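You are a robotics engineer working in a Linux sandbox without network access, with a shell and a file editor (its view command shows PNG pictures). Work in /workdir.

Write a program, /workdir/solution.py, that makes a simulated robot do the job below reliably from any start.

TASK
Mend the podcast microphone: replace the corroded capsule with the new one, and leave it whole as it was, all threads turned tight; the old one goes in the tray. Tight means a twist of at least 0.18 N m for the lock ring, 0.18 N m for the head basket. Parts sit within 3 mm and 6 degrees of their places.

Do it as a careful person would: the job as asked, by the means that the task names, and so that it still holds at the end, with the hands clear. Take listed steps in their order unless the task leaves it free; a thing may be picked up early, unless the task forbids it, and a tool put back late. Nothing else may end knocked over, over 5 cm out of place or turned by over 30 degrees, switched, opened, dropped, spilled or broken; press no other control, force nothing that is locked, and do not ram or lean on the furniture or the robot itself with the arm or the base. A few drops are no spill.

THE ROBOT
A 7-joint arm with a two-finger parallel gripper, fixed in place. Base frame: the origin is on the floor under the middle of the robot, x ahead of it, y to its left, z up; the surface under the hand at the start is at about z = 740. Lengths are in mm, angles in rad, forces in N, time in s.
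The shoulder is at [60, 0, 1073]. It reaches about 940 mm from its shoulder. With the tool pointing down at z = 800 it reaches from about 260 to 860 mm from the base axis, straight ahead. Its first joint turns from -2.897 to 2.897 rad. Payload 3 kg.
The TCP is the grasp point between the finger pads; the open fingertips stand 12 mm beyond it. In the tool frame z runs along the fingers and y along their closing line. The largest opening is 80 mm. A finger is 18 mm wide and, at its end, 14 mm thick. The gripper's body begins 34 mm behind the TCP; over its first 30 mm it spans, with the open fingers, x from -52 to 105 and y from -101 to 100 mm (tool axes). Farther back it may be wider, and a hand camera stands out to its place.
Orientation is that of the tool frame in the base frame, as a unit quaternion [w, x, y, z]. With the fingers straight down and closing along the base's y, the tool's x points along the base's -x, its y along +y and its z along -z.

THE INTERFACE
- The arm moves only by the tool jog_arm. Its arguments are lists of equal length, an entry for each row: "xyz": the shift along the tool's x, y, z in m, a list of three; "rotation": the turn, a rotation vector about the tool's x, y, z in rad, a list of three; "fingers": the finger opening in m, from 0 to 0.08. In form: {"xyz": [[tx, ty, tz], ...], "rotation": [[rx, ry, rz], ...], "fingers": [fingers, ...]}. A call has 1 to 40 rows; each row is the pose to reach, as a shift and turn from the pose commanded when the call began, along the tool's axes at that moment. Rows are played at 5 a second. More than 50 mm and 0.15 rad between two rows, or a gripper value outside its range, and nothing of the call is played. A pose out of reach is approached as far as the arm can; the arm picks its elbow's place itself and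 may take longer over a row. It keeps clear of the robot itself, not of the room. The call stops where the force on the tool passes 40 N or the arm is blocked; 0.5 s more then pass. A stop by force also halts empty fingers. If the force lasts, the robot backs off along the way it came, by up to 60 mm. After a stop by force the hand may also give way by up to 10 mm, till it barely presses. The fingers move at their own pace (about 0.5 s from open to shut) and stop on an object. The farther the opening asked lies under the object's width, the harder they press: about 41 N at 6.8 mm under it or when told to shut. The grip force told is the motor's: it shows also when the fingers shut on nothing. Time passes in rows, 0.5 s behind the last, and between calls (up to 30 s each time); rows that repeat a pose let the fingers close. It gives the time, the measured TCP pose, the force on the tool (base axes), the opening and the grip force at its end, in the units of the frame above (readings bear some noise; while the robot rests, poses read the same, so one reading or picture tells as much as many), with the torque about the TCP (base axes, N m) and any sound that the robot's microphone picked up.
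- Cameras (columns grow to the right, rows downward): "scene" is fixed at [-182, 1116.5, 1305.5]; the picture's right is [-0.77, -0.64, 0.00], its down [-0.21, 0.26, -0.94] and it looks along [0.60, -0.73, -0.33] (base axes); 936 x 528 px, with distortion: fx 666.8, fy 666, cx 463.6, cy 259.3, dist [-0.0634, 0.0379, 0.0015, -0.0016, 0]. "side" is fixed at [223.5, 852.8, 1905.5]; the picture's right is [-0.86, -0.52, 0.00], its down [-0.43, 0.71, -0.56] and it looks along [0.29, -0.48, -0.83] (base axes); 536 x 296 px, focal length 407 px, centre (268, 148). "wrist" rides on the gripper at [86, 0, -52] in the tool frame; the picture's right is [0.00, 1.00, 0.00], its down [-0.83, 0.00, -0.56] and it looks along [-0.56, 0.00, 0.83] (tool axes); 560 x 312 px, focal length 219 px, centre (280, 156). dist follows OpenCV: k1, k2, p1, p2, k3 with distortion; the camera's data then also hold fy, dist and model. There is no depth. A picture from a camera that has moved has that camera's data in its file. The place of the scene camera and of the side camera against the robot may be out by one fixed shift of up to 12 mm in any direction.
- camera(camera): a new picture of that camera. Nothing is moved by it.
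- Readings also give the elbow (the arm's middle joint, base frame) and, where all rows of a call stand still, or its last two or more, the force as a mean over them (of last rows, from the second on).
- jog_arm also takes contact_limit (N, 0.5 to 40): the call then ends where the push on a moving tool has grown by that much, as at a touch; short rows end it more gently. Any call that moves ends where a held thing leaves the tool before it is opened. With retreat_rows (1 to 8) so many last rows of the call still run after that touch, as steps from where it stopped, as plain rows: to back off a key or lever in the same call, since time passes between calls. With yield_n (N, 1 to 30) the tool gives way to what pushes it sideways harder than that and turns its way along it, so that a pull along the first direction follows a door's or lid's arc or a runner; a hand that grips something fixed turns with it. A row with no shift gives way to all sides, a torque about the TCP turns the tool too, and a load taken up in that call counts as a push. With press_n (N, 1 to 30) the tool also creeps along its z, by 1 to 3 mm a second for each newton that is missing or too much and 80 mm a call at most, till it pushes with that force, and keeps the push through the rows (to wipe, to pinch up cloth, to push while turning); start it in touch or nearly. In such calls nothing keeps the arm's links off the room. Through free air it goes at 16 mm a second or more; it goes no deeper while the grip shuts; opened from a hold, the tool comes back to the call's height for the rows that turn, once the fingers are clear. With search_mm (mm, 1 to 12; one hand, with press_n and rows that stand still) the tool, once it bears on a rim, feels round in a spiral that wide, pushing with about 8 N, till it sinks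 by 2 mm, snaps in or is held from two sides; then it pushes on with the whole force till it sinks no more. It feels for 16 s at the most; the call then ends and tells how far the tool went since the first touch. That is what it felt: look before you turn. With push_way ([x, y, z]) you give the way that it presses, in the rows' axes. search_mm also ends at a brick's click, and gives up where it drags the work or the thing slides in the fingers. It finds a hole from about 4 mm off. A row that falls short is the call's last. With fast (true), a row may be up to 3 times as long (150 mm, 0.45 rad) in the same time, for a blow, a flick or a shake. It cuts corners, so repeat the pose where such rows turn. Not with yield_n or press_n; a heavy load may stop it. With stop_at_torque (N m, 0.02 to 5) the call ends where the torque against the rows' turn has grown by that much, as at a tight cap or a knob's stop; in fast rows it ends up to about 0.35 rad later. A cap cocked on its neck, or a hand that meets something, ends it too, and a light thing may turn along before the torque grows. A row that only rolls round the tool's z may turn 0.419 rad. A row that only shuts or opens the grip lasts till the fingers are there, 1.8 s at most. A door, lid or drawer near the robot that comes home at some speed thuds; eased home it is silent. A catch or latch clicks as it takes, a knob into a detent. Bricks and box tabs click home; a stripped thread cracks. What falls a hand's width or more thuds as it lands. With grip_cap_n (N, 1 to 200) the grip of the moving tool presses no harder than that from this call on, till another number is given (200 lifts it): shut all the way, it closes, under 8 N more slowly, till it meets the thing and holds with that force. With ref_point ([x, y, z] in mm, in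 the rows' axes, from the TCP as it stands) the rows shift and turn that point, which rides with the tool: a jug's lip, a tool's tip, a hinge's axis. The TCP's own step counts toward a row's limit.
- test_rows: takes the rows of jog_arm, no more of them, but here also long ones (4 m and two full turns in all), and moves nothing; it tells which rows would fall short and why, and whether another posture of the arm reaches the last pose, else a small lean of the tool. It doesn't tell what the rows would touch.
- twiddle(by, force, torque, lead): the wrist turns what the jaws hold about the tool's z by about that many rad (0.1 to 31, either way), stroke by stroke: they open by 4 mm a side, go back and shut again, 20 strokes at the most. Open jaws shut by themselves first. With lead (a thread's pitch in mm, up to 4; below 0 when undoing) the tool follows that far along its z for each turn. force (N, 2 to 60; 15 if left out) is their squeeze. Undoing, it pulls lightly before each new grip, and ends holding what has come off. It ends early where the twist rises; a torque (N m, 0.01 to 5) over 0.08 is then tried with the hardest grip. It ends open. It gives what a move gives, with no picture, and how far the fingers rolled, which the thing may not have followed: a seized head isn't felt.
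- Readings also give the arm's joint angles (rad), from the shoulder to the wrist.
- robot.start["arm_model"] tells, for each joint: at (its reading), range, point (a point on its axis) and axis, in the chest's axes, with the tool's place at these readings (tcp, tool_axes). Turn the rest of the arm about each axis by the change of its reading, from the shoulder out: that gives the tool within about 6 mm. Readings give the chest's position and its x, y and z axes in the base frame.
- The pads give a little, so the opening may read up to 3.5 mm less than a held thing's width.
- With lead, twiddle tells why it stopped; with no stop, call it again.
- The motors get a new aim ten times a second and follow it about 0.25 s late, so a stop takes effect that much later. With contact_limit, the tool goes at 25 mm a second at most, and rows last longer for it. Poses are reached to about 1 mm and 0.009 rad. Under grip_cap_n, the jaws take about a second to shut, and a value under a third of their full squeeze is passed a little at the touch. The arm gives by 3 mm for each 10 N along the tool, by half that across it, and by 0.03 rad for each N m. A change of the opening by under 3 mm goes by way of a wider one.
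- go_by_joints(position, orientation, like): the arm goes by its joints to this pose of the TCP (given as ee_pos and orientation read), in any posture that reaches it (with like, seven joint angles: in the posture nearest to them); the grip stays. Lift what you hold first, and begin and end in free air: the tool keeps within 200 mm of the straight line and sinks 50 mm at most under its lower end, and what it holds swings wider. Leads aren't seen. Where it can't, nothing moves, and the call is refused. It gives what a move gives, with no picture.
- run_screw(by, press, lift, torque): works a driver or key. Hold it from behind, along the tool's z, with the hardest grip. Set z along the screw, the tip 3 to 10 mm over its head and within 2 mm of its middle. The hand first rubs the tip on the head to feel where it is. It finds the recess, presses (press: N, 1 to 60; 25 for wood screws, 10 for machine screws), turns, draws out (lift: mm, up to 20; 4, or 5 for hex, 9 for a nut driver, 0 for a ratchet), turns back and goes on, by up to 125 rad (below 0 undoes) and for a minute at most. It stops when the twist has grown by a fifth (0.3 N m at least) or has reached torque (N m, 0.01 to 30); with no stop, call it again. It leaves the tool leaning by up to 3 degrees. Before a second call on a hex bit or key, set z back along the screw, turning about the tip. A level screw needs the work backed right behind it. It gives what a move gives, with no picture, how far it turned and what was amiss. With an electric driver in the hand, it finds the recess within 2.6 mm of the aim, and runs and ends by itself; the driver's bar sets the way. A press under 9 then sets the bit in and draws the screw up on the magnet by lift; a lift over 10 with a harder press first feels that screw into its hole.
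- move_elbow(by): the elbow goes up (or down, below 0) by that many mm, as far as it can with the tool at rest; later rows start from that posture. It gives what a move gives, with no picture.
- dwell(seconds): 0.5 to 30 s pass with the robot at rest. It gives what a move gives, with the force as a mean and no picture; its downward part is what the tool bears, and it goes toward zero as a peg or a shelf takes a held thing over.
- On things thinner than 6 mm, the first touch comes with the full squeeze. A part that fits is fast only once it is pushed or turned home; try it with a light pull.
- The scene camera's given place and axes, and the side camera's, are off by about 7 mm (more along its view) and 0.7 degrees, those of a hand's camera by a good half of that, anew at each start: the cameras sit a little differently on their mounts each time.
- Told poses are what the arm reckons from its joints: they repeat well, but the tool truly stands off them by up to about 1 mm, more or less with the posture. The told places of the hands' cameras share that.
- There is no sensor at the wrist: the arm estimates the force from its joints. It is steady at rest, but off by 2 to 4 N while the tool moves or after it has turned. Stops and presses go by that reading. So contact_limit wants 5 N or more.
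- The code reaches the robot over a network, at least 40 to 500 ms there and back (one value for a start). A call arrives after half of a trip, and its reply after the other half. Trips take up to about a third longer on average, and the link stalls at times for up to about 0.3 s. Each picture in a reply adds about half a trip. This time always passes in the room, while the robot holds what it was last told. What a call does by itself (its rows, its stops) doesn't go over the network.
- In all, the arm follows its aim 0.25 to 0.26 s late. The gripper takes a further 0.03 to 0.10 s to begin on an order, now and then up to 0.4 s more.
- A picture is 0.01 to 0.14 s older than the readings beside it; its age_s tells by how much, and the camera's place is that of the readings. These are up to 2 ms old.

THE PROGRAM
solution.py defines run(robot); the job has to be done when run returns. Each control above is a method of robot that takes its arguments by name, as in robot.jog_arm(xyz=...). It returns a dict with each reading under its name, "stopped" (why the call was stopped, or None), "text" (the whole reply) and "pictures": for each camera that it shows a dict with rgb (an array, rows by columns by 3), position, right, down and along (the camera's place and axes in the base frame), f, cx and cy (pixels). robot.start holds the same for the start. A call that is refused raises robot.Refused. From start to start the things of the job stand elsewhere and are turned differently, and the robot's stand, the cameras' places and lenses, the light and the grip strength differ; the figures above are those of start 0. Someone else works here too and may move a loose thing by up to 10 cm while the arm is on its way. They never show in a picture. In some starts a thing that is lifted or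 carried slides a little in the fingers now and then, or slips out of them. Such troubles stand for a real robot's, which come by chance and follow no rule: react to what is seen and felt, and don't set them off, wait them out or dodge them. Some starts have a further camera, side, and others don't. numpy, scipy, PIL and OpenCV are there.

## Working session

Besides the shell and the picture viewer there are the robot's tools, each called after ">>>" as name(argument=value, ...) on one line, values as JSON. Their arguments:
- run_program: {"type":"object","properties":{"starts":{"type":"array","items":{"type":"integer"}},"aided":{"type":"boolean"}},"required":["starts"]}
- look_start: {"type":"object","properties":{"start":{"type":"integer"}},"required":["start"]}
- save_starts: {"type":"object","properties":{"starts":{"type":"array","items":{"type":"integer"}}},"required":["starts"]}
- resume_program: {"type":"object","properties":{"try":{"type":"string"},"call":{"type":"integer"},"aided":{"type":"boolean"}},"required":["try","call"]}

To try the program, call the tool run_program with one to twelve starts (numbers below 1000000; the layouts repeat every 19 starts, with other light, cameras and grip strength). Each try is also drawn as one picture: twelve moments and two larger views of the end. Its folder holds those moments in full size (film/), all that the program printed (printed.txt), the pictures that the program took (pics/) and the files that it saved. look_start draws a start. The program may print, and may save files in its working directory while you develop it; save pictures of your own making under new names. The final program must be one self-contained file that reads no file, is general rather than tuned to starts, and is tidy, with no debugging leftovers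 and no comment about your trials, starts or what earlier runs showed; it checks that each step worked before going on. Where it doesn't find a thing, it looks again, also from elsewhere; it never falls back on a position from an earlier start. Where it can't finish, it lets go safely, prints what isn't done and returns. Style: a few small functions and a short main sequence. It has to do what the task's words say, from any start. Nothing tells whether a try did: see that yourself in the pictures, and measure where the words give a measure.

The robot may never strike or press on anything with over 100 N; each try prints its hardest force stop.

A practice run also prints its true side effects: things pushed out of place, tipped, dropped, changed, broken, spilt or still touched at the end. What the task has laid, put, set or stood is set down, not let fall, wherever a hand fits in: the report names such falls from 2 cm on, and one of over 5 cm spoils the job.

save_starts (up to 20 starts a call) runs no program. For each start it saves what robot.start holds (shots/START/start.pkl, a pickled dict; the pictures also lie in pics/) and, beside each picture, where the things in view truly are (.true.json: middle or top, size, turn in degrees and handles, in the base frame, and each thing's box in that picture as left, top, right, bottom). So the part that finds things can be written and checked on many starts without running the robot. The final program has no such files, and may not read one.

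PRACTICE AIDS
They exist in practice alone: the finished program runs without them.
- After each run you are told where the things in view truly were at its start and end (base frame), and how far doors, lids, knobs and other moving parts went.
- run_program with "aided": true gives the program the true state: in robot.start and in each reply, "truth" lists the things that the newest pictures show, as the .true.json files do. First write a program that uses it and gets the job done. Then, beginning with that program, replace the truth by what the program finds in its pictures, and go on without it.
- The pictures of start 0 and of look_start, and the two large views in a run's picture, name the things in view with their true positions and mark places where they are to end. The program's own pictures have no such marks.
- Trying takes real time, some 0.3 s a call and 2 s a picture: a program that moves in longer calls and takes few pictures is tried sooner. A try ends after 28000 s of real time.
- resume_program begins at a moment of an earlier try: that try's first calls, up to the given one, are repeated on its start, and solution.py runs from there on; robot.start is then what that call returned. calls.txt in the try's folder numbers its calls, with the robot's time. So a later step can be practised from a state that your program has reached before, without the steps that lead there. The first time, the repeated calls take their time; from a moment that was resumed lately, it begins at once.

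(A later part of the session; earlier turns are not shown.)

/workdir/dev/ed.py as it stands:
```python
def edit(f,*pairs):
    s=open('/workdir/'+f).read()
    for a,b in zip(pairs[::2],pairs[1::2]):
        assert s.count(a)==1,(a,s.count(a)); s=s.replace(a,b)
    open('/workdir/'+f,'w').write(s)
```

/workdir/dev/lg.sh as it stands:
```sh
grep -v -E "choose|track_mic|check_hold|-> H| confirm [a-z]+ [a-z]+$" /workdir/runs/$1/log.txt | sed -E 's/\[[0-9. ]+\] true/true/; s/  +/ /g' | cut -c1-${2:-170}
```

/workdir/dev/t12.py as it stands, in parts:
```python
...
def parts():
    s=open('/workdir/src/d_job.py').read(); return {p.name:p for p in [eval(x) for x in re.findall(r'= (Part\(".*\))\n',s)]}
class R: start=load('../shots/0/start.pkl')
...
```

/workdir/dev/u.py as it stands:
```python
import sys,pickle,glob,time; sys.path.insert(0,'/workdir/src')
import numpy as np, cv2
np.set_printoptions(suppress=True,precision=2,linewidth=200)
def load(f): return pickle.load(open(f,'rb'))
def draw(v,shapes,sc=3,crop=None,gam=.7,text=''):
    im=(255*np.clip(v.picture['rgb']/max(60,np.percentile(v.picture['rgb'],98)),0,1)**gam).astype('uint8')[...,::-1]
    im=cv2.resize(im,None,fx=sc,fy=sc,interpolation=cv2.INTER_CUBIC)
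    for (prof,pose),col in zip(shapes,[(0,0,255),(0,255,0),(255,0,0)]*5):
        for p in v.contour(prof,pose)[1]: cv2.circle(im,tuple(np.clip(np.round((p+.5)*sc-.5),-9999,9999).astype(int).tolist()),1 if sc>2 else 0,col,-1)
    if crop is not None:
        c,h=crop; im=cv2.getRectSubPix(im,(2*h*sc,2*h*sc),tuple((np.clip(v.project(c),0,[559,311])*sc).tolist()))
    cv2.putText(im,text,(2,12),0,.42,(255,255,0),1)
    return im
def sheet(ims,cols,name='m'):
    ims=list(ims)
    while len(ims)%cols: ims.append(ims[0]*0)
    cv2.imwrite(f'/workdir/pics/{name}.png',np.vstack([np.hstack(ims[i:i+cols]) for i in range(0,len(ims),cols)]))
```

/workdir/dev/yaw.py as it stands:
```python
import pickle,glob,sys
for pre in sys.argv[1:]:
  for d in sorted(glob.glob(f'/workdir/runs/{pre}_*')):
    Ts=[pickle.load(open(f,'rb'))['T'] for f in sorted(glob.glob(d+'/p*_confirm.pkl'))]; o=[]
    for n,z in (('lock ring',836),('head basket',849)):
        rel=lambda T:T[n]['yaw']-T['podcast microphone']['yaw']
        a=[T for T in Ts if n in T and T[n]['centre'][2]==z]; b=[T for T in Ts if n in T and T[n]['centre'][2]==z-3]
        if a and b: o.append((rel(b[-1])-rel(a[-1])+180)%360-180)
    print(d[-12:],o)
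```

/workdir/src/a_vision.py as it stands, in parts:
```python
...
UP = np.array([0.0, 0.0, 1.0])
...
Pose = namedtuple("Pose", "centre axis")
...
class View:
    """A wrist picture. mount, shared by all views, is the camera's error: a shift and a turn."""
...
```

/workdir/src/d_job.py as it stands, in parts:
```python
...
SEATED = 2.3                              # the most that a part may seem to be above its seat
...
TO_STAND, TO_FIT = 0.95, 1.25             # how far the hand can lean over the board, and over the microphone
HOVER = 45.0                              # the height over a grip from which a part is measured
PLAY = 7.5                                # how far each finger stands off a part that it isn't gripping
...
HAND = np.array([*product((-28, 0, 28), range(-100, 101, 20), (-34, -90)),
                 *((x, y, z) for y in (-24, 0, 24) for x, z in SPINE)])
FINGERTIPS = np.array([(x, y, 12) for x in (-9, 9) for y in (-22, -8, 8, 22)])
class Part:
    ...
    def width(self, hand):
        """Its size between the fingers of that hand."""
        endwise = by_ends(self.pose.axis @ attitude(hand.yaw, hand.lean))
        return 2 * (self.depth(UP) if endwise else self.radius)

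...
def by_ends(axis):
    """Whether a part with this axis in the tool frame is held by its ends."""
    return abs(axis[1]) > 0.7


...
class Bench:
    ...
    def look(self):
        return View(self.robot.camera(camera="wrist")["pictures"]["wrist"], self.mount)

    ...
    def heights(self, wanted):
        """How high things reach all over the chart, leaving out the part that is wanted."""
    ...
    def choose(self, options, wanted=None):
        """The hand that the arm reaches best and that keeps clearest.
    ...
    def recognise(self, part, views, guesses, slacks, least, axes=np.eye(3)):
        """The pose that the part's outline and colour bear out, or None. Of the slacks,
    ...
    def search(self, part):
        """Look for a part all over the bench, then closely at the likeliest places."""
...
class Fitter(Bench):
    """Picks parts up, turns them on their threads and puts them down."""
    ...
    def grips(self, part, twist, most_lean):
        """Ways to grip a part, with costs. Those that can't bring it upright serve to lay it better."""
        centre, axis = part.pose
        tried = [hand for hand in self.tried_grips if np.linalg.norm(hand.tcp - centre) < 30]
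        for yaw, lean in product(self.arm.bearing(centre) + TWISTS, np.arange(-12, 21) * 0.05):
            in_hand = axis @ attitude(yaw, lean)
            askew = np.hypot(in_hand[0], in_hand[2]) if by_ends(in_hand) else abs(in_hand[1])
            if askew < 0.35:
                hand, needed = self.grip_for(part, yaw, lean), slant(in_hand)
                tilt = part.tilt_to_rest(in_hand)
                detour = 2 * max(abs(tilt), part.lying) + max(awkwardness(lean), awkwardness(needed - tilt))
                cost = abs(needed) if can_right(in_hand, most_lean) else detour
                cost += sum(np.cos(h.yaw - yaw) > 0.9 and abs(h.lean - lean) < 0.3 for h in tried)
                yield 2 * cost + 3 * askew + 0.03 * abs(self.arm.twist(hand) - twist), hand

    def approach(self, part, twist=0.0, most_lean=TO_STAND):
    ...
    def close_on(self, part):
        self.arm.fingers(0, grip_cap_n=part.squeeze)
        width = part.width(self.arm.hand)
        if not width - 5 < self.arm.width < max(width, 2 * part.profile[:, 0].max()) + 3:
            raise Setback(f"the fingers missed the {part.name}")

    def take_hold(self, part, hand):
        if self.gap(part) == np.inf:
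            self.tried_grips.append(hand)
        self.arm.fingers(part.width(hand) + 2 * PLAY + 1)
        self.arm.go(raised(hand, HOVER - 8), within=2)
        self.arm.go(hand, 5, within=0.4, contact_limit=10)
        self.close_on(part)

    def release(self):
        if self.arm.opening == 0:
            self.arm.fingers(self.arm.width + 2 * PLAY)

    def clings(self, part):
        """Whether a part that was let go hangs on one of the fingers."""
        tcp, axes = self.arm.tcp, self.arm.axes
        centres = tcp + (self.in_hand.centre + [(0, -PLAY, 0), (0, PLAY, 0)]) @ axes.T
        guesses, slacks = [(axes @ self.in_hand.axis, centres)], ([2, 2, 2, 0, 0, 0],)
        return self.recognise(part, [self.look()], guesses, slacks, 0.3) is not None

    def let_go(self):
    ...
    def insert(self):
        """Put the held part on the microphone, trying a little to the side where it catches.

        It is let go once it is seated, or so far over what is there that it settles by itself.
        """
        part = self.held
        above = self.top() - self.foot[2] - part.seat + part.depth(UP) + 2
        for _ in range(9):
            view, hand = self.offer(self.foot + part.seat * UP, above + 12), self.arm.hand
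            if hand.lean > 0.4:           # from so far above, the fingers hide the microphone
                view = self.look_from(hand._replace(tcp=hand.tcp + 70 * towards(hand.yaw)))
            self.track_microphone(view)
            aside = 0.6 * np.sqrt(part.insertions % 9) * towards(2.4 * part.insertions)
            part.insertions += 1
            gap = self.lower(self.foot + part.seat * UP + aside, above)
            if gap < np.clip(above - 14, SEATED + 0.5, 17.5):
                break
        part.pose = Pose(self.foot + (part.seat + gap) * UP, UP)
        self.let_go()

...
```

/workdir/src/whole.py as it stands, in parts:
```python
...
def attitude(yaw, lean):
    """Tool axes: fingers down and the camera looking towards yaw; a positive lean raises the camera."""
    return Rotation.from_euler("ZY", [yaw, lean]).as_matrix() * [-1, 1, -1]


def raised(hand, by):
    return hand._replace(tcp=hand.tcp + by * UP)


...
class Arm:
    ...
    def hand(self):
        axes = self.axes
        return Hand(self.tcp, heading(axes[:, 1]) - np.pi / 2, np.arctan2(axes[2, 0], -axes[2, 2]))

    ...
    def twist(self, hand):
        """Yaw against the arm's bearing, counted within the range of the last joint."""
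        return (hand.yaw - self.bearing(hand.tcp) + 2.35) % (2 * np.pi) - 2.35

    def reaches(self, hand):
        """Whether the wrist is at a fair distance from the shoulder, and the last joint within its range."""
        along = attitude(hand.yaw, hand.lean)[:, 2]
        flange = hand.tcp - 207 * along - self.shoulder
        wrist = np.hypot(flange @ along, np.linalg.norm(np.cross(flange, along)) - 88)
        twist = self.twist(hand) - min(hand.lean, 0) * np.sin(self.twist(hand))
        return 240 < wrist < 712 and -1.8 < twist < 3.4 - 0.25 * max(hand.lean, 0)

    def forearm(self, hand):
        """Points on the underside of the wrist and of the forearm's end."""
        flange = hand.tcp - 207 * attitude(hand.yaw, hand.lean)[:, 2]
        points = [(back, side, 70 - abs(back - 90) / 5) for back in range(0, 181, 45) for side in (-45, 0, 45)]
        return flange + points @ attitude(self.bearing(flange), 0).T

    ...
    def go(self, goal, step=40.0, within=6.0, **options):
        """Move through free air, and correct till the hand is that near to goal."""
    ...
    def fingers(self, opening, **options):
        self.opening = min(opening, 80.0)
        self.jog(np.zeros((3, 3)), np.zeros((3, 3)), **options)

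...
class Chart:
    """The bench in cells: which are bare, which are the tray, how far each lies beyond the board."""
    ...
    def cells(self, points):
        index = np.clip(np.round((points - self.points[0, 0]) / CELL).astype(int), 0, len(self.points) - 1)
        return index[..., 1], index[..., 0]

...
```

View /workdir/pics/m.png

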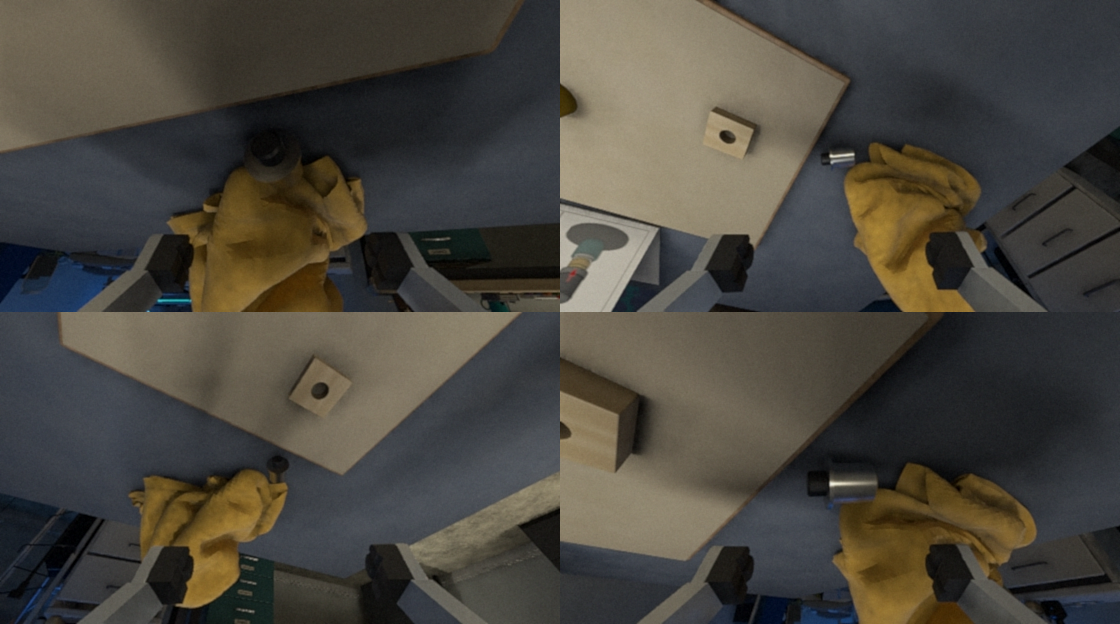

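```bash
cd /workdir; sh dev/lg.sh 040_start1053 150 | tail -66 | head -36; cd dev; python3 - <<'E'
from t12 import *
for f in sorted(glob.glob('../runs/040_start1053/p*.pkl'))[-7:]:
    r=load(f); T=r['T']; print(f[-20:],T['head basket'],T['podcast microphone']['yaw'])
E
cat ../runs/040_start1053/printed.txt | tail -5; ls ../runs/040_start1053 | grep -v pkl
```

```text
 801.9 approach head basket 3.30 1.25
 REC confirm p71 head basket P([630.4 128.9 786.5] [0. 0. 1.]) sup 0.49 true ([630.0, 130.0, 786.0], 0)
 807.9 pick head basket H([630.4 128.9 800.5] tw-0.10 l0.00)
 807.9 take_hold head basket H([630.4 128.9 800.5] tw-0.10 l0.00)
 816.1 fingers 3 H([630.6 129.2 800.6] tw-0.10 l0.00) F [-0.2, -0.1, -1.0] Tz -0.01 w 49.2 19.4 
 in hand P([ 0.2 -0. 14.1] [ 0. -0. -1.])
 818.5 insert
 818.5 offer [529.7 309.3 846.5] 67.27
 in hand P([ 0.4 -0.2 13.3] [ 0. -0. -1.])
 mic [529.74 308.75 754.55] 0.56 ([530.0, 310.0, 793.0], 0) 
 826.1 lower [529.7 308.8 846.5] 55.27
 838.8 move 26 H([530.2 309.2 863.8] tw-0.10 l-0.01) F [3.6, 2.4, -3.0] Tz -0.04 w 49.2 18.5 row 17: the force on the tool changed b 
 -> 3.94 ([530.0, 310.0, 849.0], 0)
 838.8 let_go
 REC clings p73 head basket None sup None true ([530.0, 309.0, 849.0], 0)
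 842.3 approach head basket 3.30 1.25
 mic [530.04 309.09 754.55] 0.55 ([530.0, 310.0, 793.0], 0) 
 REC confirm p74 head basket P([530. 309.1 850.1] [0. 0. 1.]) sup 0.50 true ([530.0, 309.0, 849.0], 0)
 854.1 take_hold head basket H([530. 309.1 864.1] tw3.30 l0.00)
 864.6 fingers 3 H([530. 308.9 863.7] tw3.30 l0.00) F [0.4, 1.2, 0.4] Tz 0.02 w 49.5 19.1 
 864.6 screw_down head basket
 866.0 fingers 3 H([530. 308.9 863.7] tw3.30 l0.00) F [0.1, 1.1, 0.3] Tz 0.0 w 49.5 19.6 
 867.6 move 8 H([530. 308.9 863.7] tw3.30 l0.00) F [-0.4, 1.1, -0.1] Tz -0.08 w 49.5 9.9 row 4: the force on the tool changed by 
 871.9 roll 17 H([530. 309.3 863. ] tw-1.69 l-0.00) F [4.6, 1.6, -2.2] Tz 0.22 w 49.5 9.8 
 876.9 roll 13 H([530. 308.9 862.8] tw3.30 l0.00) F [-0.5, -1.0, -1.2] Tz -0.13 w 64.5 0.0 
 882.4 fingers 3 H([529.9 309.3 863.1] tw3.31 l-0.00) F [-1.1, -1.1, -0.5] Tz -0.08 w 48.9 19.1 
 884.1 move 8 H([529.9 309.3 863.1] tw3.31 l-0.00) F [0.1, -0.5, 0.1] Tz 0.02 w 49.2 9.7 row 5: the force on the tool changed by 
 888.5 roll 17 H([530.4 309.2 862.4] tw-1.71 l0.00) F [2.7, 2.0, -2.4] Tz 0.33 w 48.9 10.0 
 893.4 roll 13 H([529.6 309.3 861.5] tw3.31 l0.00) F [1.8, 0.9, -0.1] Tz 0.18 w 63.9 0.0 
 898.8 fingers 3 H([529.8 309.1 862.3] tw3.30 l-0.00) F [-0.6, 1.5, 0.3] Tz -0.02 w 49.8 18.8 
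 900.7 move 8 H([529.8 309.1 862.3] tw3.30 l-0.00) F [-0.4, -0.4, 0.3] Tz 0.05 w 49.8 10.1 row 5: the force on the tool changed by 
 904.8 roll 17 H([530.1 309. 861.6] tw-1.70 l0.00) F [4.2, 1.4, -2.4] Tz 0.13 w 49.8 9.9 
 909.8 roll 13 H([530.5 309.5 861.6] tw3.31 l-0.00) F [0.7, -1.3, -0.5] Tz -0.06 w 64.8 0.0 
 915.2 fingers 3 H([530.4 309.4 861.7] tw3.30 l0.00) F [0.3, -1.1, -0.3] Tz -0.02 w 48.3 18.3 
 917.1 move 8 H([530.5 309.4 861.6] tw3.30 l0.00) F [0.7, 0.7, 0.0] Tz -0.04 w 48.6 10.0 row 6: the force on the tool changed by 
 920.5 roll 13 H([529.7 309.1 861.1] tw-0.55 l-0.00) F [2.0, 2.1, 0.1] Tz 0.32 w 48.3 9.2 
1053/p069_clings.pkl {'name': 'head basket', 'centre': [630.0, 130.0, 786.0], 'size': [52.0, 52.0, 64.0], 'yaw': 119.0, 'tilt': 0, 'foot_top_z': [754.0, 818.0]} -90.0
053/p070_confirm.pkl {'name': 'head basket', 'centre': [630.0, 130.0, 786.0], 'size': [52.0, 52.0, 64.0], 'yaw': 119.0, 'tilt': 0, 'foot_top_z': [754.0, 818.0]} -90.0
053/p071_confirm.pkl {'name': 'head basket', 'centre': [630.0, 130.0, 786.0], 'size': [52.0, 52.0, 64.0], 'yaw': 119.0, 'tilt': 0, 'foot_top_z': [754.0, 818.0]} -90.0
t1053/p072_offer.pkl {'name': 'head basket', 'centre': [530.0, 310.0, 914.0], 'size': [52.0, 52.0, 64.0], 'yaw': 139.0, 'tilt': 0, 'foot_top_z': [881.0, 946.0]} -90.0
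1053/p073_clings.pkl {'name': 'head basket', 'centre': [530.0, 309.0, 849.0], 'size': [52.0, 52.0, 64.0], 'yaw': 139.0, 'tilt': 0, 'foot_top_z': [817.0, 881.0]} -90.0
053/p074_confirm.pkl {'name': 'head basket', 'centre': [530.0, 309.0, 849.0], 'size': [52.0, 52.0, 64.0], 'yaw': 139.0, 'tilt': 0, 'foot_top_z': [817.0, 881.0]} -90.0
053/p075_confirm.pkl {'name': 'head basket', 'centre': [530.0, 309.0, 846.0], 'size': [52.0, 52.0, 64.0], 'yaw': 115.0, 'tilt': 0, 'foot_top_z': [814.0, 878.0]} -92.0
the microphone is mended
calls.txt
film
film.png
log.txt
pics
printed.txt
solution.py
```

```bash
cd /workdir/dev; python3 - <<'E'
from ed import edit
edit('src/d_job.py',
'''        """Whether a part that was let go hangs on one of the fingers."""
        tcp, axes = self.arm.tcp, self.arm.axes
        centres = tcp + (self.in_hand.centre + [(0, -PLAY, 0), (0, PLAY, 0)]) @ axes.T
        guesses, slacks = [(axes @ self.in_hand.axis, centres)], ([2, 2, 2, 0, 0, 0],)
        return self.recognise(part, [self.look()], guesses, slacks, 0.3) is not None
''','''        """Whether a part that was let go hangs on one of the fingers instead of staying below."""
        axes = self.arm.axes
        centre, axis = self.arm.tcp + axes @ self.in_hand.centre, axes @ self.in_hand.axis
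        guesses = [(axis, centre + [shift]) for shift in (PLAY * axes[:, 1], -PLAY * axes[:, 1], -HOVER * UP)]
        pose = self.recognise(part, [self.look()], guesses, ([2, 2, 2, 0, 0, 0],), 0.3)
        return pose is not None and pose.centre[2] > centre[2] - HOVER / 2
''',
"np.clip(above - 14, SEATED + 0.5, 17.5)","np.clip(above - 14, 5, 17.5)",
'''        self.arm.go(hand, 5, within=0.4, contact_limit=10)
        self.close_on(part)
''','''        try:
            self.arm.go(hand, 5, within=0.4, contact_limit=10)
        except Setback:                   # flat ends can still be gripped with a finger over the board's edge
            if not by_ends(part.pose.axis @ self.arm.axes) or np.linalg.norm(self.arm.tcp - hand.tcp) > 14:
                raise
            self.arm.go(raised(self.arm.hand, 1))
        self.close_on(part)
''',
'''                cost += sum(np.cos(h.yaw - yaw) > 0.9 and abs(h.lean - lean) < 0.3 for h in tried)
''','''                cost += sum(np.cos(h.yaw - yaw) > 0.9 and abs(h.lean - lean) < 0.3 for h in tried)
                cost += sum(abs(np.cos(h.yaw - yaw)) > 0.9 for h in tried) / 2
''')
E
cd ..; sh build.sh dev/hooks.py; cd dev; cat > t26.py <<'E'
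from t12 import *
d='../runs/040_start1015'; r=load(glob.glob(d+'/p059_*')[0]); P=parts(); b=Fitter(R,list(P.values())); b.mount=r['mount']; b.foot=r['foot']
for n,p in r['poses'].items(): P[n].pose=p and Pose(*p)
b.arm.shoulder=np.add(r['last']['chest position'],R.start['arm_model']['point'][0])
sv=[load(f) for f in sorted(glob.glob(f'{d}/p*_survey.pkl'))[-8:]]; b.chart=Chart([View(x['pictures']['wrist'],b.mount) for x in sv],sv[0]['foot'])
c=P['new capsule']
for i in range(9):
    h=b.choose(b.grips(c,0,TO_FIT),c); b.tried_grips.append(h); print(round(b.arm.twist(h),2),round(h.lean,2),by_ends(c.pose.axis@attitude(h.yaw,h.lean)))
# clings offline
class A: pass
for f in sorted(glob.glob('../runs/040*/p*_clings.pkl')):
    r=load(f); d=f.rsplit('/',1)[0]; L=open(d+'/log.txt').read(); n=re.search(r'REC clings p%d (\w+ \w+)'%int(f[-14:-11]),L)[1]
    if getattr(b,'d',0)!=d:
        b.d=d; sv=[load(g) for g in sorted(glob.glob(f'{d}/p*_survey.pkl'))[:8]]; b.chart=Chart([View(x['pictures']['wrist'],r['mount']) for x in sv],sv[0]['foot'])
    b.foot=r['foot']; b.arm.state=r['last']; b.in_hand=Pose(*r['in_hand']); b.look=lambda:View(r['pictures']['wrist'],r['mount'])
    if b.clings(P[n]): print('clings',f,n)
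E
python3 t26.py
```

```text
1171 solution.py
2.9 0.3 True
-0.3 -0.3 True
2.5 0.7 True
2.9 0.3 True
-0.7 -0.6 True
-0.3 -0.3 True
2.5 0.7 True
2.9 0.3 True
-0.7 -0.6 True
clings ../runs/040_start35/p027_clings.pkl foam insert
```

```bash
cd /workdir/dev; sed -n 1,6p t26.py > t27.py; cat >> t27.py <<'E'
H=b.heights(c)
for cost,h in b.grips(c,0,TO_FIT):
    e=by_ends(c.pose.axis@attitude(h.yaw,h.lean))
    if round(h.lean*20)%4: continue
    pts=np.vstack([HAND, FINGERTIPS + np.sign(FINGERTIPS) * [0, c.width(h) / 2, 0]]); body=np.vstack([h.tcp+pts@attitude(h.yaw,h.lean).T,b.arm.forearm(h)])
    o=0.5*np.sqrt(np.maximum(H[b.chart.cells(body)]+1-body[:,2],0))
    print('%.1f %.1f'%(b.arm.twist(h),h.lean),'E' if e else 's',int(b.arm.reaches(h)),'%.1f body %.0f tips %.0f'%(cost,o[:len(HAND)].sum(),o[len(HAND):].sum()),end=' | ')
E
python3 t27.py
```

```text
-1.7 -0.6 s 0 3.3 body 39 tips 2 | -1.7 -0.4 s 0 9.0 body 29 tips 1 | -1.7 -0.2 s 0 8.6 body 20 tips 1 | -1.7 0.0 s 0 8.2 body 10 tips 2 | -1.7 0.2 s 0 7.9 body 6 tips 2 | -1.7 0.4 s 0 8.3 body 4 tips 1 | -1.7 0.6 s 0 8.7 body 0 tips 1 | -1.7 0.8 s 0 9.1 body 3 tips 1 | -1.7 1.0 s 0 15.3 body 12 tips 1 | -0.7 -0.6 E 1 9.1 body 3 tips 5 | -0.7 -0.4 E 1 8.7 body 4 tips 6 | -0.7 -0.2 E 0 8.3 body 5 tips 7 | -0.7 0.0 E 0 7.9 body 10 tips 8 | -0.7 0.2 E 0 7.9 body 17 tips 8 | -0.7 0.4 E 0 8.0 body 24 tips 7 | -0.7 0.6 E 0 8.4 body 32 tips 6 | -0.7 0.8 E 0 8.8 body 44 tips 5 | -0.7 1.0 E 0 9.2 body 63 tips 3 | -0.5 -0.6 E 1 8.7 body 6 tips 5 | -0.5 -0.4 E 1 8.3 body 1 tips 6 | -0.5 -0.2 E 0 7.9 body 2 tips 6 | -0.5 0.0 E 0 7.5 body 6 tips 7 | -0.5 0.2 E 0 7.5 body 8 tips 8 | -0.5 0.4 E 0 7.7 body 18 tips 7 | -0.5 0.6 E 0 8.1 body 33 tips 7 | -0.5 0.8 E 0 8.5 body 45 tips 5 | -0.5 1.0 E 0 8.9 body 70 tips 4 | -0.3 -0.6 E 1 9.0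 body 12 tips 5 | -0.3 -0.4 E 1 8.6 body 2 tips 5 | -0.3 -0.2 E 0 8.2 body 0 tips 5 | -0.3 0.0 E 0 7.8 body 2 tips 5 | -0.3 0.2 E 0 7.8 body 5 tips 4 | -0.3 0.4 E 0 7.9 body 12 tips 7 | -0.3 0.6 E 0 8.3 body 25 tips 6 | -0.3 0.8 E 0 8.7 body 44 tips 6 | -0.3 1.0 E 0 9.1 body 73 tips 8 | 0.9 -0.6 s 1 8.9 body 19 tips 1 | 0.9 -0.4 s 0 8.5 body 8 tips 1 | 0.9 -0.2 s 0 8.1 body 1 tips 0 | 0.9 0.0 s 0 7.7 body 0 tips 1 | 0.9 0.2 s 0 7.5 body 5 tips 1 | 0.9 0.4 s 0 7.9 body 11 tips 1 | 0.9 0.6 s 0 8.3 body 32 tips 0 | 0.9 0.8 s 0 8.7 body 51 tips 1 | 0.9 1.0 s 0 9.1 body 75 tips 1 | 1.1 -0.6 s 0 8.4 body 17 tips 0 | 1.1 -0.4 s 0 8.0 body 4 tips 0 | 1.1 -0.2 s 0 7.6 body 1 tips 1 | 1.1 0.0 s 0 7.2 body 3 tips 2 | 1.1 0.2 s 0 6.9 body 8 tips 1 | 1.1 0.4 s 0 7.3 body 19 tips 1 | 1.1 0.6 s 0 7.7 body 33 tips 0 | 1.1 0.8 s 0 8.1 body 54 tips 0 | 1.1 1.0 s 0 8.5 body 80 tips 0 | 1.3 -0.6 s 0 9.0 body 14 tips 1 | 1.3 -0.4 s 0 8.6 body 0 tips 1 | 1.3 -0.2 s 0 8.2 body 4 tips 2 | 1.3 0.0 s 0 7.8 body 7 tips 2 | 1.3 0.2 s 0 7.5 body 14 tips 1 | 1.3 0.4 s 0 7.9 body 27 tips 1 | 1.3 0.6 s 0 8.3 body 40 tips 1 | 1.3 0.8 s 0 8.7 body 55 tips 1 | 1.3 1.0 s 0 9.1 body 69 tips 1 | 2.5 -0.6 E 0 9.0 body 35 tips 7 | 2.5 -0.4 E 0 8.6 body 23 tips 7 | 2.5 -0.2 E 0 8.2 body 15 tips 8 | 2.5 0.0 E 0 7.8 body 8 tips 8 | 2.5 0.2 E 0 7.8 body 5 tips 6 | 2.5 0.4 E 1 7.9 body 3 tips 6 | 2.5 0.6 E 1 8.3 body 0 tips 5 | 2.5 0.8 E 1 8.7 body 1 tips 4 | 2.5 1.0 E 1 9.1 body 12 tips 4 | 2.7 -0.6 E 0 8.8 body 39 tips 6 | 2.7 -0.4 E 0 8.4 body 23 tips 8 | 2.7 -0.2 E 0 8.0 body 7 tips 8 | 2.7 0.0 E 0 7.6 body 4 tips 7 | 2.7 0.2 E 0 7.6 body 1 tips 6 | 2.7 0.4 E 1 7.7 body 2 tips 6 | 2.7 0.6 E 1 8.1 body 3 tips 5 | 2.7 0.8 E 1 8.5 body 7 tips 4 | 2.7 1.0 E 1 8.9 body 17 tips 3 | 2.9 -0.6 E 0 9.2 body 45 tips 7 | 2.9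 -0.4 E 0 8.8 body 23 tips 4 | 2.9 -0.2 E 0 8.4 body 12 tips 4 | 2.9 0.0 E 0 8.0 body 4 tips 5 | 2.9 0.2 E 0 8.0 body 0 tips 5 | 2.9 0.4 E 1 8.1 body 1 tips 5 | 2.9 0.6 E 1 8.5 body 3 tips 4 | 2.9 0.8 E 1 8.9 body 8 tips 4 | 2.9 1.0 E 1 9.3 body 17 tips 2 | 
```

```bash
cd /workdir/dev; python3 - <<'E'
from ed import edit
edit('src/d_job.py','''                cost += sum(abs(np.cos(h.yaw - yaw)) > 0.9 for h in tried) / 2
''','')
E
cd ..; sh build.sh dev/hooks.py; grep -n "flat ends" -B3 -A5 src/d_job.py
```

```text
1170 solution.py
413-        self.arm.go(raised(hand, HOVER - 8), within=2)
414-        try:
415-            self.arm.go(hand, 5, within=0.4, contact_limit=10)
416:        except Setback:                   # flat ends can still be gripped with a finger over the board's edge
417-            if not by_ends(part.pose.axis @ self.arm.axes) or np.linalg.norm(self.arm.tcp - hand.tcp) > 14:
418-                raise
419-            self.arm.go(raised(self.arm.hand, 1))
420-        self.close_on(part)
421-
```

>>> run_program(starts=[1015,996,1053,1100,1101,1102,1103,1104,1105,1106,1107,1108], aided=true)

```text
start 1015: the program ran to its end; ended at 1021 s after 585 calls; force stops 0; side effects: none; picture: runs/041_start1015/film.png
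truly, at the start (base frame, mm): new capsule middle [507.0, 718.0, 753.0], turned 5.0 degrees; head basket middle [530.0, 310.0, 846.0], turned -90.0 degrees; tray top [530.0, 20.0, 758.0], turned -90.0 degrees; podcast microphone middle [530.0, 310.0, 793.0], turned -90.0 degrees
truly, at the end (base frame, mm): new capsule middle [523.0, 317.0, 841.0], turned -2.0 degrees; head basket middle [522.0, 316.0, 846.0], turned 139.0 degrees; corroded capsule middle [530.0, 20.0, 776.0], turned -110.0 degrees; tray top [530.0, 20.0, 758.0], turned -90.0 degrees; podcast microphone middle [522.0, 316.0, 793.0], turned -89.0 degrees; beige kit board middle [580.0, 310.0, 753.0], turned -90.0 degrees; microphone leaflet middle [856.0, 337.0, 873.0], turned -87.0 degrees; red scrap tray middle [530.0, 20.0, 765.0], turned -90.0 degrees
it slipped out of the fingers; the hand couldn't get where it was sent; the hand couldn't get where it was sent; the hand couldn't get where it was sent; the hand couldn't get where it was sent; the microphone is mended

start 996: the program ran to its end; ended at 878 s after 451 calls; force stops 0; side effects: none; picture: runs/041_start996/film.png
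truly, at the start (base frame, mm): new capsule middle [507.0, 718.0, 753.0], turned 5.0 degrees; head basket middle [530.0, 310.0, 846.0], turned -90.0 degrees; tray top [530.0, 20.0, 758.0], turned -90.0 degrees; red scrap tray middle [530.0, 20.0, 765.0], turned -90.0 degrees; podcast microphone middle [530.0, 310.0, 793.0], turned -90.0 degrees; beige kit board middle [580.0, 310.0, 753.0], turned -90.0 degrees
truly, at the end (base frame, mm): new capsule middle [530.0, 310.0, 841.0], turned 174.0 degrees; head basket middle [530.0, 310.0, 846.0], turned 139.0 degrees; corroded capsule middle [530.0, 20.0, 776.0], turned -121.0 degrees; tray top [530.0, 20.0, 758.0], turned -90.0 degrees; podcast microphone middle [530.0, 310.0, 793.0], turned -90.0 degrees; beige kit board middle [580.0, 310.0, 753.0], turned -90.0 degrees; microphone leaflet middle [856.0, 337.0, 873.0], turned -87.0 degrees; red scrap tray middle [530.0, 20.0, 765.0], turned -90.0 degrees
the microphone is mended

start 1053: the program ran to its end; ended at 831 s after 432 calls; force stops 0; side effects: none; picture: runs/041_start1053/film.png
truly, at the start (base frame, mm): new capsule middle [507.0, 718.0, 753.0], turned 5.0 degrees; head basket middle [530.0, 310.0, 846.0], turned -90.0 degrees; tray top [530.0, 20.0, 758.0], turned -90.0 degrees; podcast microphone middle [530.0, 310.0, 793.0], turned -90.0 degrees; beige kit board middle [580.0, 310.0, 753.0], turned -90.0 degrees
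truly, at the end (base frame, mm): new capsule middle [530.0, 309.0, 841.0], turned 7.0 degrees; head basket middle [530.0, 309.0, 846.0], turned 138.0 degrees; corroded capsule middle [531.0, 21.0, 776.0], turned -123.0 degrees; tray top [530.0, 20.0, 758.0], turned -90.0 degrees; podcast microphone middle [530.0, 309.0, 793.0], turned -91.0 degrees; beige kit board middle [580.0, 310.0, 753.0], turned -90.0 degrees; microphone leaflet middle [856.0, 337.0, 873.0], turned -87.0 degrees; red scrap tray middle [530.0, 20.0, 765.0], turned -90.0 degrees
the microphone is mended

start 1100: the program ran to its end; ended at 728 s after 404 calls; force stops 0; side effects: none; picture: runs/041_start1100/film.png
truly, at the start (base frame, mm): new capsule middle [735.0, 577.0, 772.0], turned 38.0 degrees; head basket middle [680.0, 210.0, 846.0], turned -90.0 degrees; tray top [680.0, -80.0, 758.0], turned -90.0 degrees; red scrap tray middle [680.0, -80.0, 765.0], turned -90.0 degrees; podcast microphone middle [680.0, 210.0, 793.0], turned -90.0 degrees; beige kit board middle [730.0, 210.0, 753.0], turned -90.0 degrees
truly, at the end (base frame, mm): new capsule middle [681.0, 210.0, 841.0], turned -76.0 degrees; head basket middle [681.0, 210.0, 846.0], turned 134.0 degrees; corroded capsule middle [680.0, -80.0, 776.0], turned -105.0 degrees; tray top [680.0, -80.0, 758.0], turned -90.0 degrees; podcast microphone middle [681.0, 210.0, 793.0], turned -90.0 degrees; beige kit board middle [730.0, 210.0, 753.0], turned -90.0 degrees; microphone leaflet middle [1001.0, 267.0, 873.0], turned -88.0 degrees; red scrap tray middle [680.0, -80.0, 765.0], turned -90.0 degrees
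the microphone is mended

start 1101: the program ran to its end; ended at 758 s after 431 calls; force stops 0; side effects: none; picture: runs/041_start1101/film.png
truly, at the start (base frame, mm): new capsule middle [569.0, 529.0, 772.0], turned -40.0 degrees; head basket middle [530.0, 310.0, 846.0], turned -90.0 degrees; tray top [530.0, 20.0, 758.0], turned -90.0 degrees; podcast microphone middle [530.0, 310.0, 793.0], turned -90.0 degrees; beige kit board middle [580.0, 310.0, 753.0], turned -90.0 degrees
truly, at the end (base frame, mm): new capsule middle [531.0, 311.0, 841.0], turned -53.0 degrees; head basket middle [530.0, 311.0, 846.0], turned 140.0 degrees; corroded capsule middle [529.0, 20.0, 776.0], turned -121.0 degrees; tray top [530.0, 20.0, 758.0], turned -90.0 degrees; podcast microphone middle [530.0, 311.0, 793.0], turned -90.0 degrees; beige kit board middle [580.0, 310.0, 753.0], turned -90.0 degrees; red scrap tray middle [530.0, 20.0, 765.0], turned -90.0 degrees; microphone leaflet middle [863.0, 245.0, 873.0], turned -93.0 degrees
the microphone is mended

start 1102: the program ran to its end; ended at 714 s after 405 calls; force stops 0; side effects: none; picture: runs/041_start1102/film.png
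truly, at the start (base frame, mm): new capsule middle [514.0, 475.0, 772.0], turned -63.0 degrees; head basket middle [530.0, 310.0, 846.0], turned -90.0 degrees; tray top [530.0, 20.0, 758.0], turned -90.0 degrees; podcast microphone middle [530.0, 310.0, 793.0], turned -90.0 degrees; beige kit board middle [580.0, 310.0, 753.0], turned -90.0 degrees; red scrap tray middle [530.0, 20.0, 765.0], turned -90.0 degrees
truly, at the end (base frame, mm): new capsule middle [530.0, 311.0, 841.0], turned -65.0 degrees; head basket middle [530.0, 310.0, 846.0], turned 131.0 degrees; corroded capsule middle [530.0, 20.0, 776.0], turned -110.0 degrees; tray top [530.0, 20.0, 758.0], turned -90.0 degrees; podcast microphone middle [530.0, 310.0, 793.0], turned -91.0 degrees; beige kit board middle [580.0, 310.0, 753.0], turned -90.0 degrees; microphone leaflet middle [850.0, 356.0, 873.0], turned -89.0 degrees; red scrap tray middle [530.0, 20.0, 765.0], turned -90.0 degrees
the microphone is mended

start 1103: the program ran to its end; ended at 714 s after 430 calls; force stops 0; side effects: none; picture: runs/041_start1103/film.png
truly, at the start (base frame, mm): new capsule middle [628.0, 509.0, 772.0], turned 60.0 degrees; head basket middle [680.0, 260.0, 846.0], turned -90.0 degrees; tray top [680.0, -30.0, 758.0], turned -90.0 degrees; red scrap tray middle [680.0, -30.0, 765.0], turned -90.0 degrees; podcast microphone middle [680.0, 260.0, 793.0], turned -90.0 degrees; beige kit board middle [730.0, 260.0, 753.0], turned -90.0 degrees
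truly, at the end (base frame, mm): new capsule middle [680.0, 259.0, 841.0], turned 36.0 degrees; head basket middle [680.0, 259.0, 846.0], turned 134.0 degrees; corroded capsule middle [682.0, -30.0, 776.0], turned -103.0 degrees; tray top [680.0, -30.0, 758.0], turned -90.0 degrees; podcast microphone middle [680.0, 259.0, 793.0], turned -95.0 degrees; beige kit board middle [730.0, 260.0, 753.0], turned -90.0 degrees; red scrap tray middle [680.0, -30.0, 765.0], turned -90.0 degrees; microphone leaflet middle [1025.0, 279.0, 873.0], turned -92.0 degrees
the microphone is mended

start 1104: the program ran to its end; ended at 1078 s after 548 calls; force stops 0; side effects: none; picture: runs/041_start1104/film.png
truly, at the start (base frame, mm): new capsule middle [736.0, 451.0, 772.0], turned 52.0 degrees; head basket middle [680.0, 310.0, 846.0], turned -90.0 degrees; tray top [680.0, 20.0, 758.0], turned -90.0 degrees; podcast microphone middle [680.0, 310.0, 793.0], turned -90.0 degrees; beige kit board middle [730.0, 310.0, 753.0], turned -90.0 degrees
truly, at the end (base frame, mm): new capsule middle [701.0, 299.0, 841.0], turned 32.0 degrees; head basket middle [701.0, 298.0, 846.0], turned 15.0 degrees; corroded capsule middle [682.0, 19.0, 776.0], turned -67.0 degrees; tray top [681.0, 20.0, 758.0], turned -90.0 degrees; podcast microphone middle [701.0, 298.0, 793.0], turned -57.0 degrees; beige kit board middle [731.0, 310.0, 753.0], turned -90.0 degrees; microphone leaflet middle [1001.0, 314.0, 873.0], turned -89.0 degrees; red scrap tray middle [681.0, 20.0, 765.0], turned -90.0 degrees
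it slipped out of the fingers; it slipped out of the fingers; the microphone wasn't where it had been; it slipped out of the fingers; the hand couldn't get where it was sent; the microphone is mended

start 1105: the program ran to its end; ended at 810 s after 426 calls; force stops 0; side effects: none; picture: runs/041_start1105/film.png
truly, at the start (base frame, mm): new capsule middle [682.0, 613.0, 772.0], turned 151.0 degrees; head basket middle [630.0, 360.0, 846.0], turned -90.0 degrees; tray top [630.0, 70.0, 758.0], turned -90.0 degrees; red scrap tray middle [630.0, 70.0, 765.0], turned -90.0 degrees
truly, at the end (base frame, mm): new capsule middle [630.0, 360.0, 841.0], turned -129.0 degrees; head basket middle [630.0, 360.0, 846.0], turned 140.0 degrees; corroded capsule middle [630.0, 70.0, 776.0], turned -105.0 degrees; tray top [630.0, 70.0, 758.0], turned -90.0 degrees; podcast microphone middle [630.0, 360.0, 793.0], turned -90.0 degrees; beige kit board middle [680.0, 360.0, 753.0], turned -90.0 degrees; red scrap tray middle [630.0, 70.0, 765.0], turned -90.0 degrees; microphone leaflet middle [955.0, 461.0, 873.0], turned -93.0 degrees
the microphone is mended

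start 1106: the program ran to its end; ended at 740 s after 401 calls; force stops 0; side effects: none; picture: runs/041_start1106/film.png
truly, at the start (base frame, mm): new capsule middle [609.0, 540.0, 772.0], turned 153.0 degrees; head basket middle [530.0, 360.0, 846.0], turned -90.0 degrees; tray top [530.0, 70.0, 758.0], turned -90.0 degrees; podcast microphone middle [530.0, 360.0, 793.0], turned -90.0 degrees; beige kit board middle [580.0, 360.0, 753.0], turned -90.0 degrees
truly, at the end (base frame, mm): new capsule middle [530.0, 360.0, 841.0], turned 145.0 degrees; head basket middle [530.0, 360.0, 846.0], turned 136.0 degrees; corroded capsule middle [531.0, 70.0, 776.0], turned -119.0 degrees; tray top [530.0, 70.0, 758.0], turned -90.0 degrees; podcast microphone middle [530.0, 360.0, 793.0], turned -90.0 degrees; beige kit board middle [580.0, 360.0, 753.0], turned -90.0 degrees; red scrap tray middle [530.0, 70.0, 765.0], turned -90.0 degrees; microphone leaflet middle [873.0, 329.0, 873.0], turned -90.0 degrees
the microphone is mended

start 1107: the program ran to its end; ended at 696 s after 396 calls; force stops 0; side effects: none; picture: runs/041_start1107/film.png
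truly, at the start (base frame, mm): new capsule middle [550.0, 641.0, 772.0], turned -80.0 degrees; head basket middle [530.0, 310.0, 846.0], turned -90.0 degrees; tray top [530.0, 20.0, 758.0], turned -90.0 degrees; podcast microphone middle [530.0, 310.0, 793.0], turned -90.0 degrees; beige kit board middle [580.0, 310.0, 753.0], turned -90.0 degrees
truly, at the end (base frame, mm): new capsule middle [530.0, 309.0, 841.0], turned -100.0 degrees; head basket middle [530.0, 309.0, 846.0], turned 139.0 degrees; corroded capsule middle [530.0, 18.0, 776.0], turned -121.0 degrees; tray top [530.0, 20.0, 758.0], turned -90.0 degrees; podcast microphone middle [530.0, 309.0, 793.0], turned -90.0 degrees; beige kit board middle [580.0, 310.0, 753.0], turned -90.0 degrees; red scrap tray middle [530.0, 20.0, 765.0], turned -90.0 degrees; microphone leaflet middle [873.0, 294.0, 873.0], turned -91.0 degrees
the microphone is mended

start 1108: the program ran to its end; ended at 701 s after 399 calls; force stops 0; side effects: none; picture: runs/041_start1108/film.png
truly, at the start (base frame, mm): new capsule middle [668.0, 489.0, 772.0], turned 91.0 degrees; head basket middle [630.0, 360.0, 846.0], turned -90.0 degrees; tray top [630.0, 70.0, 758.0], turned -90.0 degrees; podcast microphone middle [630.0, 360.0, 793.0], turned -90.0 degrees; beige kit board middle [680.0, 360.0, 753.0], turned -90.0 degrees
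truly, at the end (base frame, mm): new capsule middle [630.0, 361.0, 841.0], turned 96.0 degrees; head basket middle [630.0, 360.0, 846.0], turned 139.0 degrees; corroded capsule middle [629.0, 69.0, 776.0], turned -105.0 degrees; tray top [630.0, 70.0, 758.0], turned -90.0 degrees; podcast microphone middle [630.0, 360.0, 793.0], turned -90.0 degrees; beige kit board middle [680.0, 360.0, 753.0], turned -90.0 degrees; red scrap tray middle [630.0, 70.0, 765.0], turned -90.0 degrees; microphone leaflet middle [967.0, 321.0, 873.0], turned -94.0 degrees
the microphone is mended
```

```bash
cd /workdir; python3 dev/yaw.py 041 | tr '\n' ' '; echo; sh dev/lg.sh 041_start1104 175 > /tmp/l; grep -n "setback\|MOVED" /tmp/l; n=$(grep -n "MOVED" /tmp/l | head -1 | cut -d: -f1); sed -n $((n-22)),$((n+12))p /tmp/l
```

```text
41_start1015 [0.0, 1.0] 41_start1053 [0.0, 0.0] 41_start1100 [-1.0, -1.0] 41_start1101 [-1.0, -1.0] 41_start1102 [-1.0, -1.0] 41_start1103 [2.0, -1.0] 41_start1104 [-1.0, -2.0] 41_start1105 [-1.0, 0.0] 41_start1106 [-1.0, -1.0] 41_start1107 [4.0, -1.0] 41_start1108 [-1.0, -1.0] 041_start996 [-1.0, -1.0] 
30:setback: it slipped out of the fingers
45: !!MOVED podcast microphone [680.0, 310.0, 793.0] [704.0, 304.0, 805.0] -90.0 -54.0
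47: !!MOVED podcast microphone [704.0, 304.0, 805.0] [706.0, 304.0, 805.0] -54.0 -56.0
49:setback: it slipped out of the fingers
51: !!MOVED podcast microphone [706.0, 304.0, 805.0] [706.0, 301.0, 802.0] -56.0 -58.0
52: !!MOVED podcast microphone [706.0, 301.0, 802.0] [700.0, 298.0, 793.0] -58.0 -56.0
55:setback: the microphone wasn't where it had been
251:setback: it slipped out of the fingers
260:setback: the hand couldn't get where it was sent
 134.8 fingers 3 H([680. 310.4 861.5] tw-1.70 l0.00) F [-11.3, -0.6, -4.0] Tz -0.52 w 48.1 19.7 
 139.1 roll 17 H([680.5 310.6 862.7] tw3.30 l-0.00) F [-0.1, 1.8, -0.3] Tz 0.03 w 48.1 11.9 
 140.6 move 13 H([680.5 310.6 862.7] tw3.30 l0.00) F [1.0, 2.2, -0.5] Tz 0.08 w 48.1 19.3 row 4: the force on the tool changed by 
 145.5 roll 13 H([680.6 309.7 863.5] tw-1.71 l0.00) F [-9.9, -1.6, -4.2] Tz -0.7 w 63.2 0.1 
 149.8 fingers 3 H([680.2 310. 863.1] tw-1.70 l0.00) F [-12.1, -1.8, -4.4] Tz -0.65 w 49.9 19.0 
 153.9 roll 17 H([680.5 309.8 864. ] tw3.31 l0.00) F [-1.8, 2.0, -0.1] Tz -0.07 w 49.9 11.7 
 159.4 move 8 H([680.8 309.4 898.6] tw3.31 l0.00) F [1.6, 1.0, -2.6] Tz -0.08 w 25.0 0.1 row 8: the held thing left the tool; th 
setback: it slipped out of the fingers
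 161.2 let_go
 REC clings p20 head basket None sup None true ([680.0, 310.0, 849.0], 0)
 164.7 approach head basket -1.70
 164.7 search head basket
 164.7 survey
 190.9 inspect head basket [680.5 310.2 847.7]
 REC inspect p30 head basket P([680.6 308.9 848.7] [0. 0. 1.]) sup 0.63 true ([680.0, 310.0, 849.0], 0)
 mic [681.23 308.82 753.7 ] 0.63 ([680.0, 310.0, 793.0], 0) 
 REC confirm p31 head basket P([681.2 308.8 848.7] [0. 0. 1.]) sup 0.59 true ([680.0, 310.0, 849.0], 0)
 226.2 pick head basket H([681.2 308.8 862.7] tw-1.70 l0.00)
 226.2 take_hold head basket H([681.2 308.8 862.7] tw-1.70 l0.00)
 234.4 fingers 3 H([680.7 308.8 862.6] tw-1.70 l-0.00) F [-3.1, 0.9, 0.5] Tz 0.15 w 48.1 19.6 
 234.4 unscrew head basket
 236.7 move 13 H([680.7 308.8 862.6] tw-1.70 l-0.00) F [-1.9, -1.1, 1.1] Tz -0.01 w 48.1 19.3 row 8: the force on the tool changed by 
 !!MOVED podcast microphone [680.0, 310.0, 793.0] [704.0, 304.0, 805.0] -90.0 -54.0
 240.8 roll 17 H([682.1 301.9 868.7] tw3.29 l-0.00) F [-0.2, -13.3, 17.7] Tz -0.01 w 41.3 3.4 
 !!MOVED podcast microphone [704.0, 304.0, 805.0] [706.0, 304.0, 805.0] -54.0 -56.0
 242.5 move 13 H([678.7 301.4 864.5] tw3.31 l-0.01) F [-8.2, -6.7, 0.5] Tz -0.08 w 9.1 0.0 row 5: the held thing left the tool; th 
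setback: it slipped out of the fingers
 244.2 let_go
 !!MOVED podcast microphone [706.0, 304.0, 805.0] [706.0, 301.0, 802.0] -56.0 -58.0
 !!MOVED podcast microphone [706.0, 301.0, 802.0] [700.0, 298.0, 793.0] -58.0 -56.0
 248.0 approach head basket -1.70
 261.9 find_microphone .
setback: the microphone wasn't where it had been
 270.8 approach head basket -1.70
 mic [701.32 296.65 753.7 ] 0.64 ([700.0, 298.0, 793.0], 0) 
```

```bash
cd /workdir; sh dev/lg.sh 041_start1015 175 > /tmp/l2; grep -n "setback\|MOVED" /tmp/l2; n=$(grep -n "MOVED pod" /tmp/l2 | head -1 | cut -d: -f1); sed -n $((n-24)),$((n+10))p /tmp/l2
```

```text
117:setback: it slipped out of the fingers
131:setback: the hand couldn't get where it was sent
139:setback: the hand couldn't get where it was sent
147:setback: the hand couldn't get where it was sent
155:setback: the hand couldn't get where it was sent
308: !!MOVED podcast microphone [529.0, 310.0, 793.0] [529.0, 311.0, 795.0] -90.0 -90.0
309: !!MOVED podcast microphone [529.0, 311.0, 795.0] [523.0, 317.0, 793.0] -90.0 -88.0
 in hand P([-0.1 0.1 12.7] [ 0. 0. -1.])
 mic [528.89 310.57 755.1 ] 0.58 ([529.0, 310.0, 793.0], 0) 
 856.8 lower [528.4 311. 854.1] 21.89
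 865.2 move 26 H([528.5 311.1 867.5] tw0.10 l0.00) F [-2.1, 2.0, -0.5] Tz 0.08 w 35.5 11.1 row 21: the force on the tool changed b 
 -> 0.68 ([529.0, 311.0, 853.0], 0)
 865.2 let_go
 REC clings p87 foam insert P([528.5 309.6 854.7] [ 0. -0. 1.]) sup 0.72 true ([529.0, 309.0, 853.0], 0)
 868.1 approach foam insert 0.00 1.25
 mic [528.69 310.15 755.1 ] 0.61 ([529.0, 310.0, 793.0], 0) 
 REC confirm p88 foam insert P([528.7 309.5 854.5] [-0. 0. 1.]) sup 0.73 true ([529.0, 309.0, 853.0], 0)
 871.9 approach head basket 3.30 1.25
 REC confirm p89 head basket P([629.2 130.8 787.1] [0. 0. 1.]) sup 0.41 true ([629.0, 130.0, 786.0], 0)
 877.7 pick head basket H([629.2 130.8 801.1] tw-0.10 l0.00)
 877.7 take_hold head basket H([629.2 130.8 801.1] tw-0.10 l0.00)
 887.6 fingers 3 H([628.7 131. 800.3] tw-0.11 l0.00) F [2.3, 0.0, 0.1] Tz 0.09 w 49.3 17.6 
 in hand P([-0.5 -0. 13.2] [ 0. 0. -1.])
 889.8 insert
 889.8 offer [528.7 310.1 847.1] 67.42
 in hand P([-0.4 -0.1 17.4] [ 0. 0. -1.])
 mic [528.33 310.39 755.1 ] 0.52 ([529.0, 310.0, 793.0], 0) 
 896.8 lower [528.3 310.4 847.1] 55.42
 910.5 move 27 H([528.5 310. 867.6] tw-0.10 l0.00) F [4.6, -0.9, -3.5] Tz -0.11 w 49.0 17.1 row 18: the force on the tool changed b 
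 -> 3.14 ([529.0, 310.0, 849.0], 0)
 910.5 let_go
 !!MOVED podcast microphone [529.0, 310.0, 793.0] [529.0, 311.0, 795.0] -90.0 -90.0
 !!MOVED podcast microphone [529.0, 311.0, 795.0] [523.0, 317.0, 793.0] -90.0 -88.0
 REC clings p91 head basket None sup None true ([523.0, 317.0, 849.0], 0)
 913.7 approach head basket 3.30 1.25
 mic [522.27 316.97 755.1 ] 0.53 ([523.0, 317.0, 793.0], 0) 
 REC confirm p92 head basket P([522.3 317. 850.3] [0. 0. 1.]) sup 0.46 true ([523.0, 317.0, 849.0], 0)
 924.5 take_hold head basket H([522.3 317. 864.3] tw3.28 l0.00)
 931.3 fingers 3 H([522.5 317. 864.5] tw3.29 l-0.00) F [-0.6, 1.3, 2.3] Tz -0.06 w 49.6 17.5 
 931.3 screw_down head basket
 932.4 fingers 3 H([522.5 317. 864.5] tw3.29 l-0.00) F [-0.8, 1.5, 2.1] Tz -0.05 w 49.6 17.5 
 934.0 move 8 H([522.5 317. 864.5] tw3.29 l-0.00) F [-0.2, -0.3, -0.3] Tz 0.01 w 49.6 11.5 row 5: the force on the tool changed by 
```

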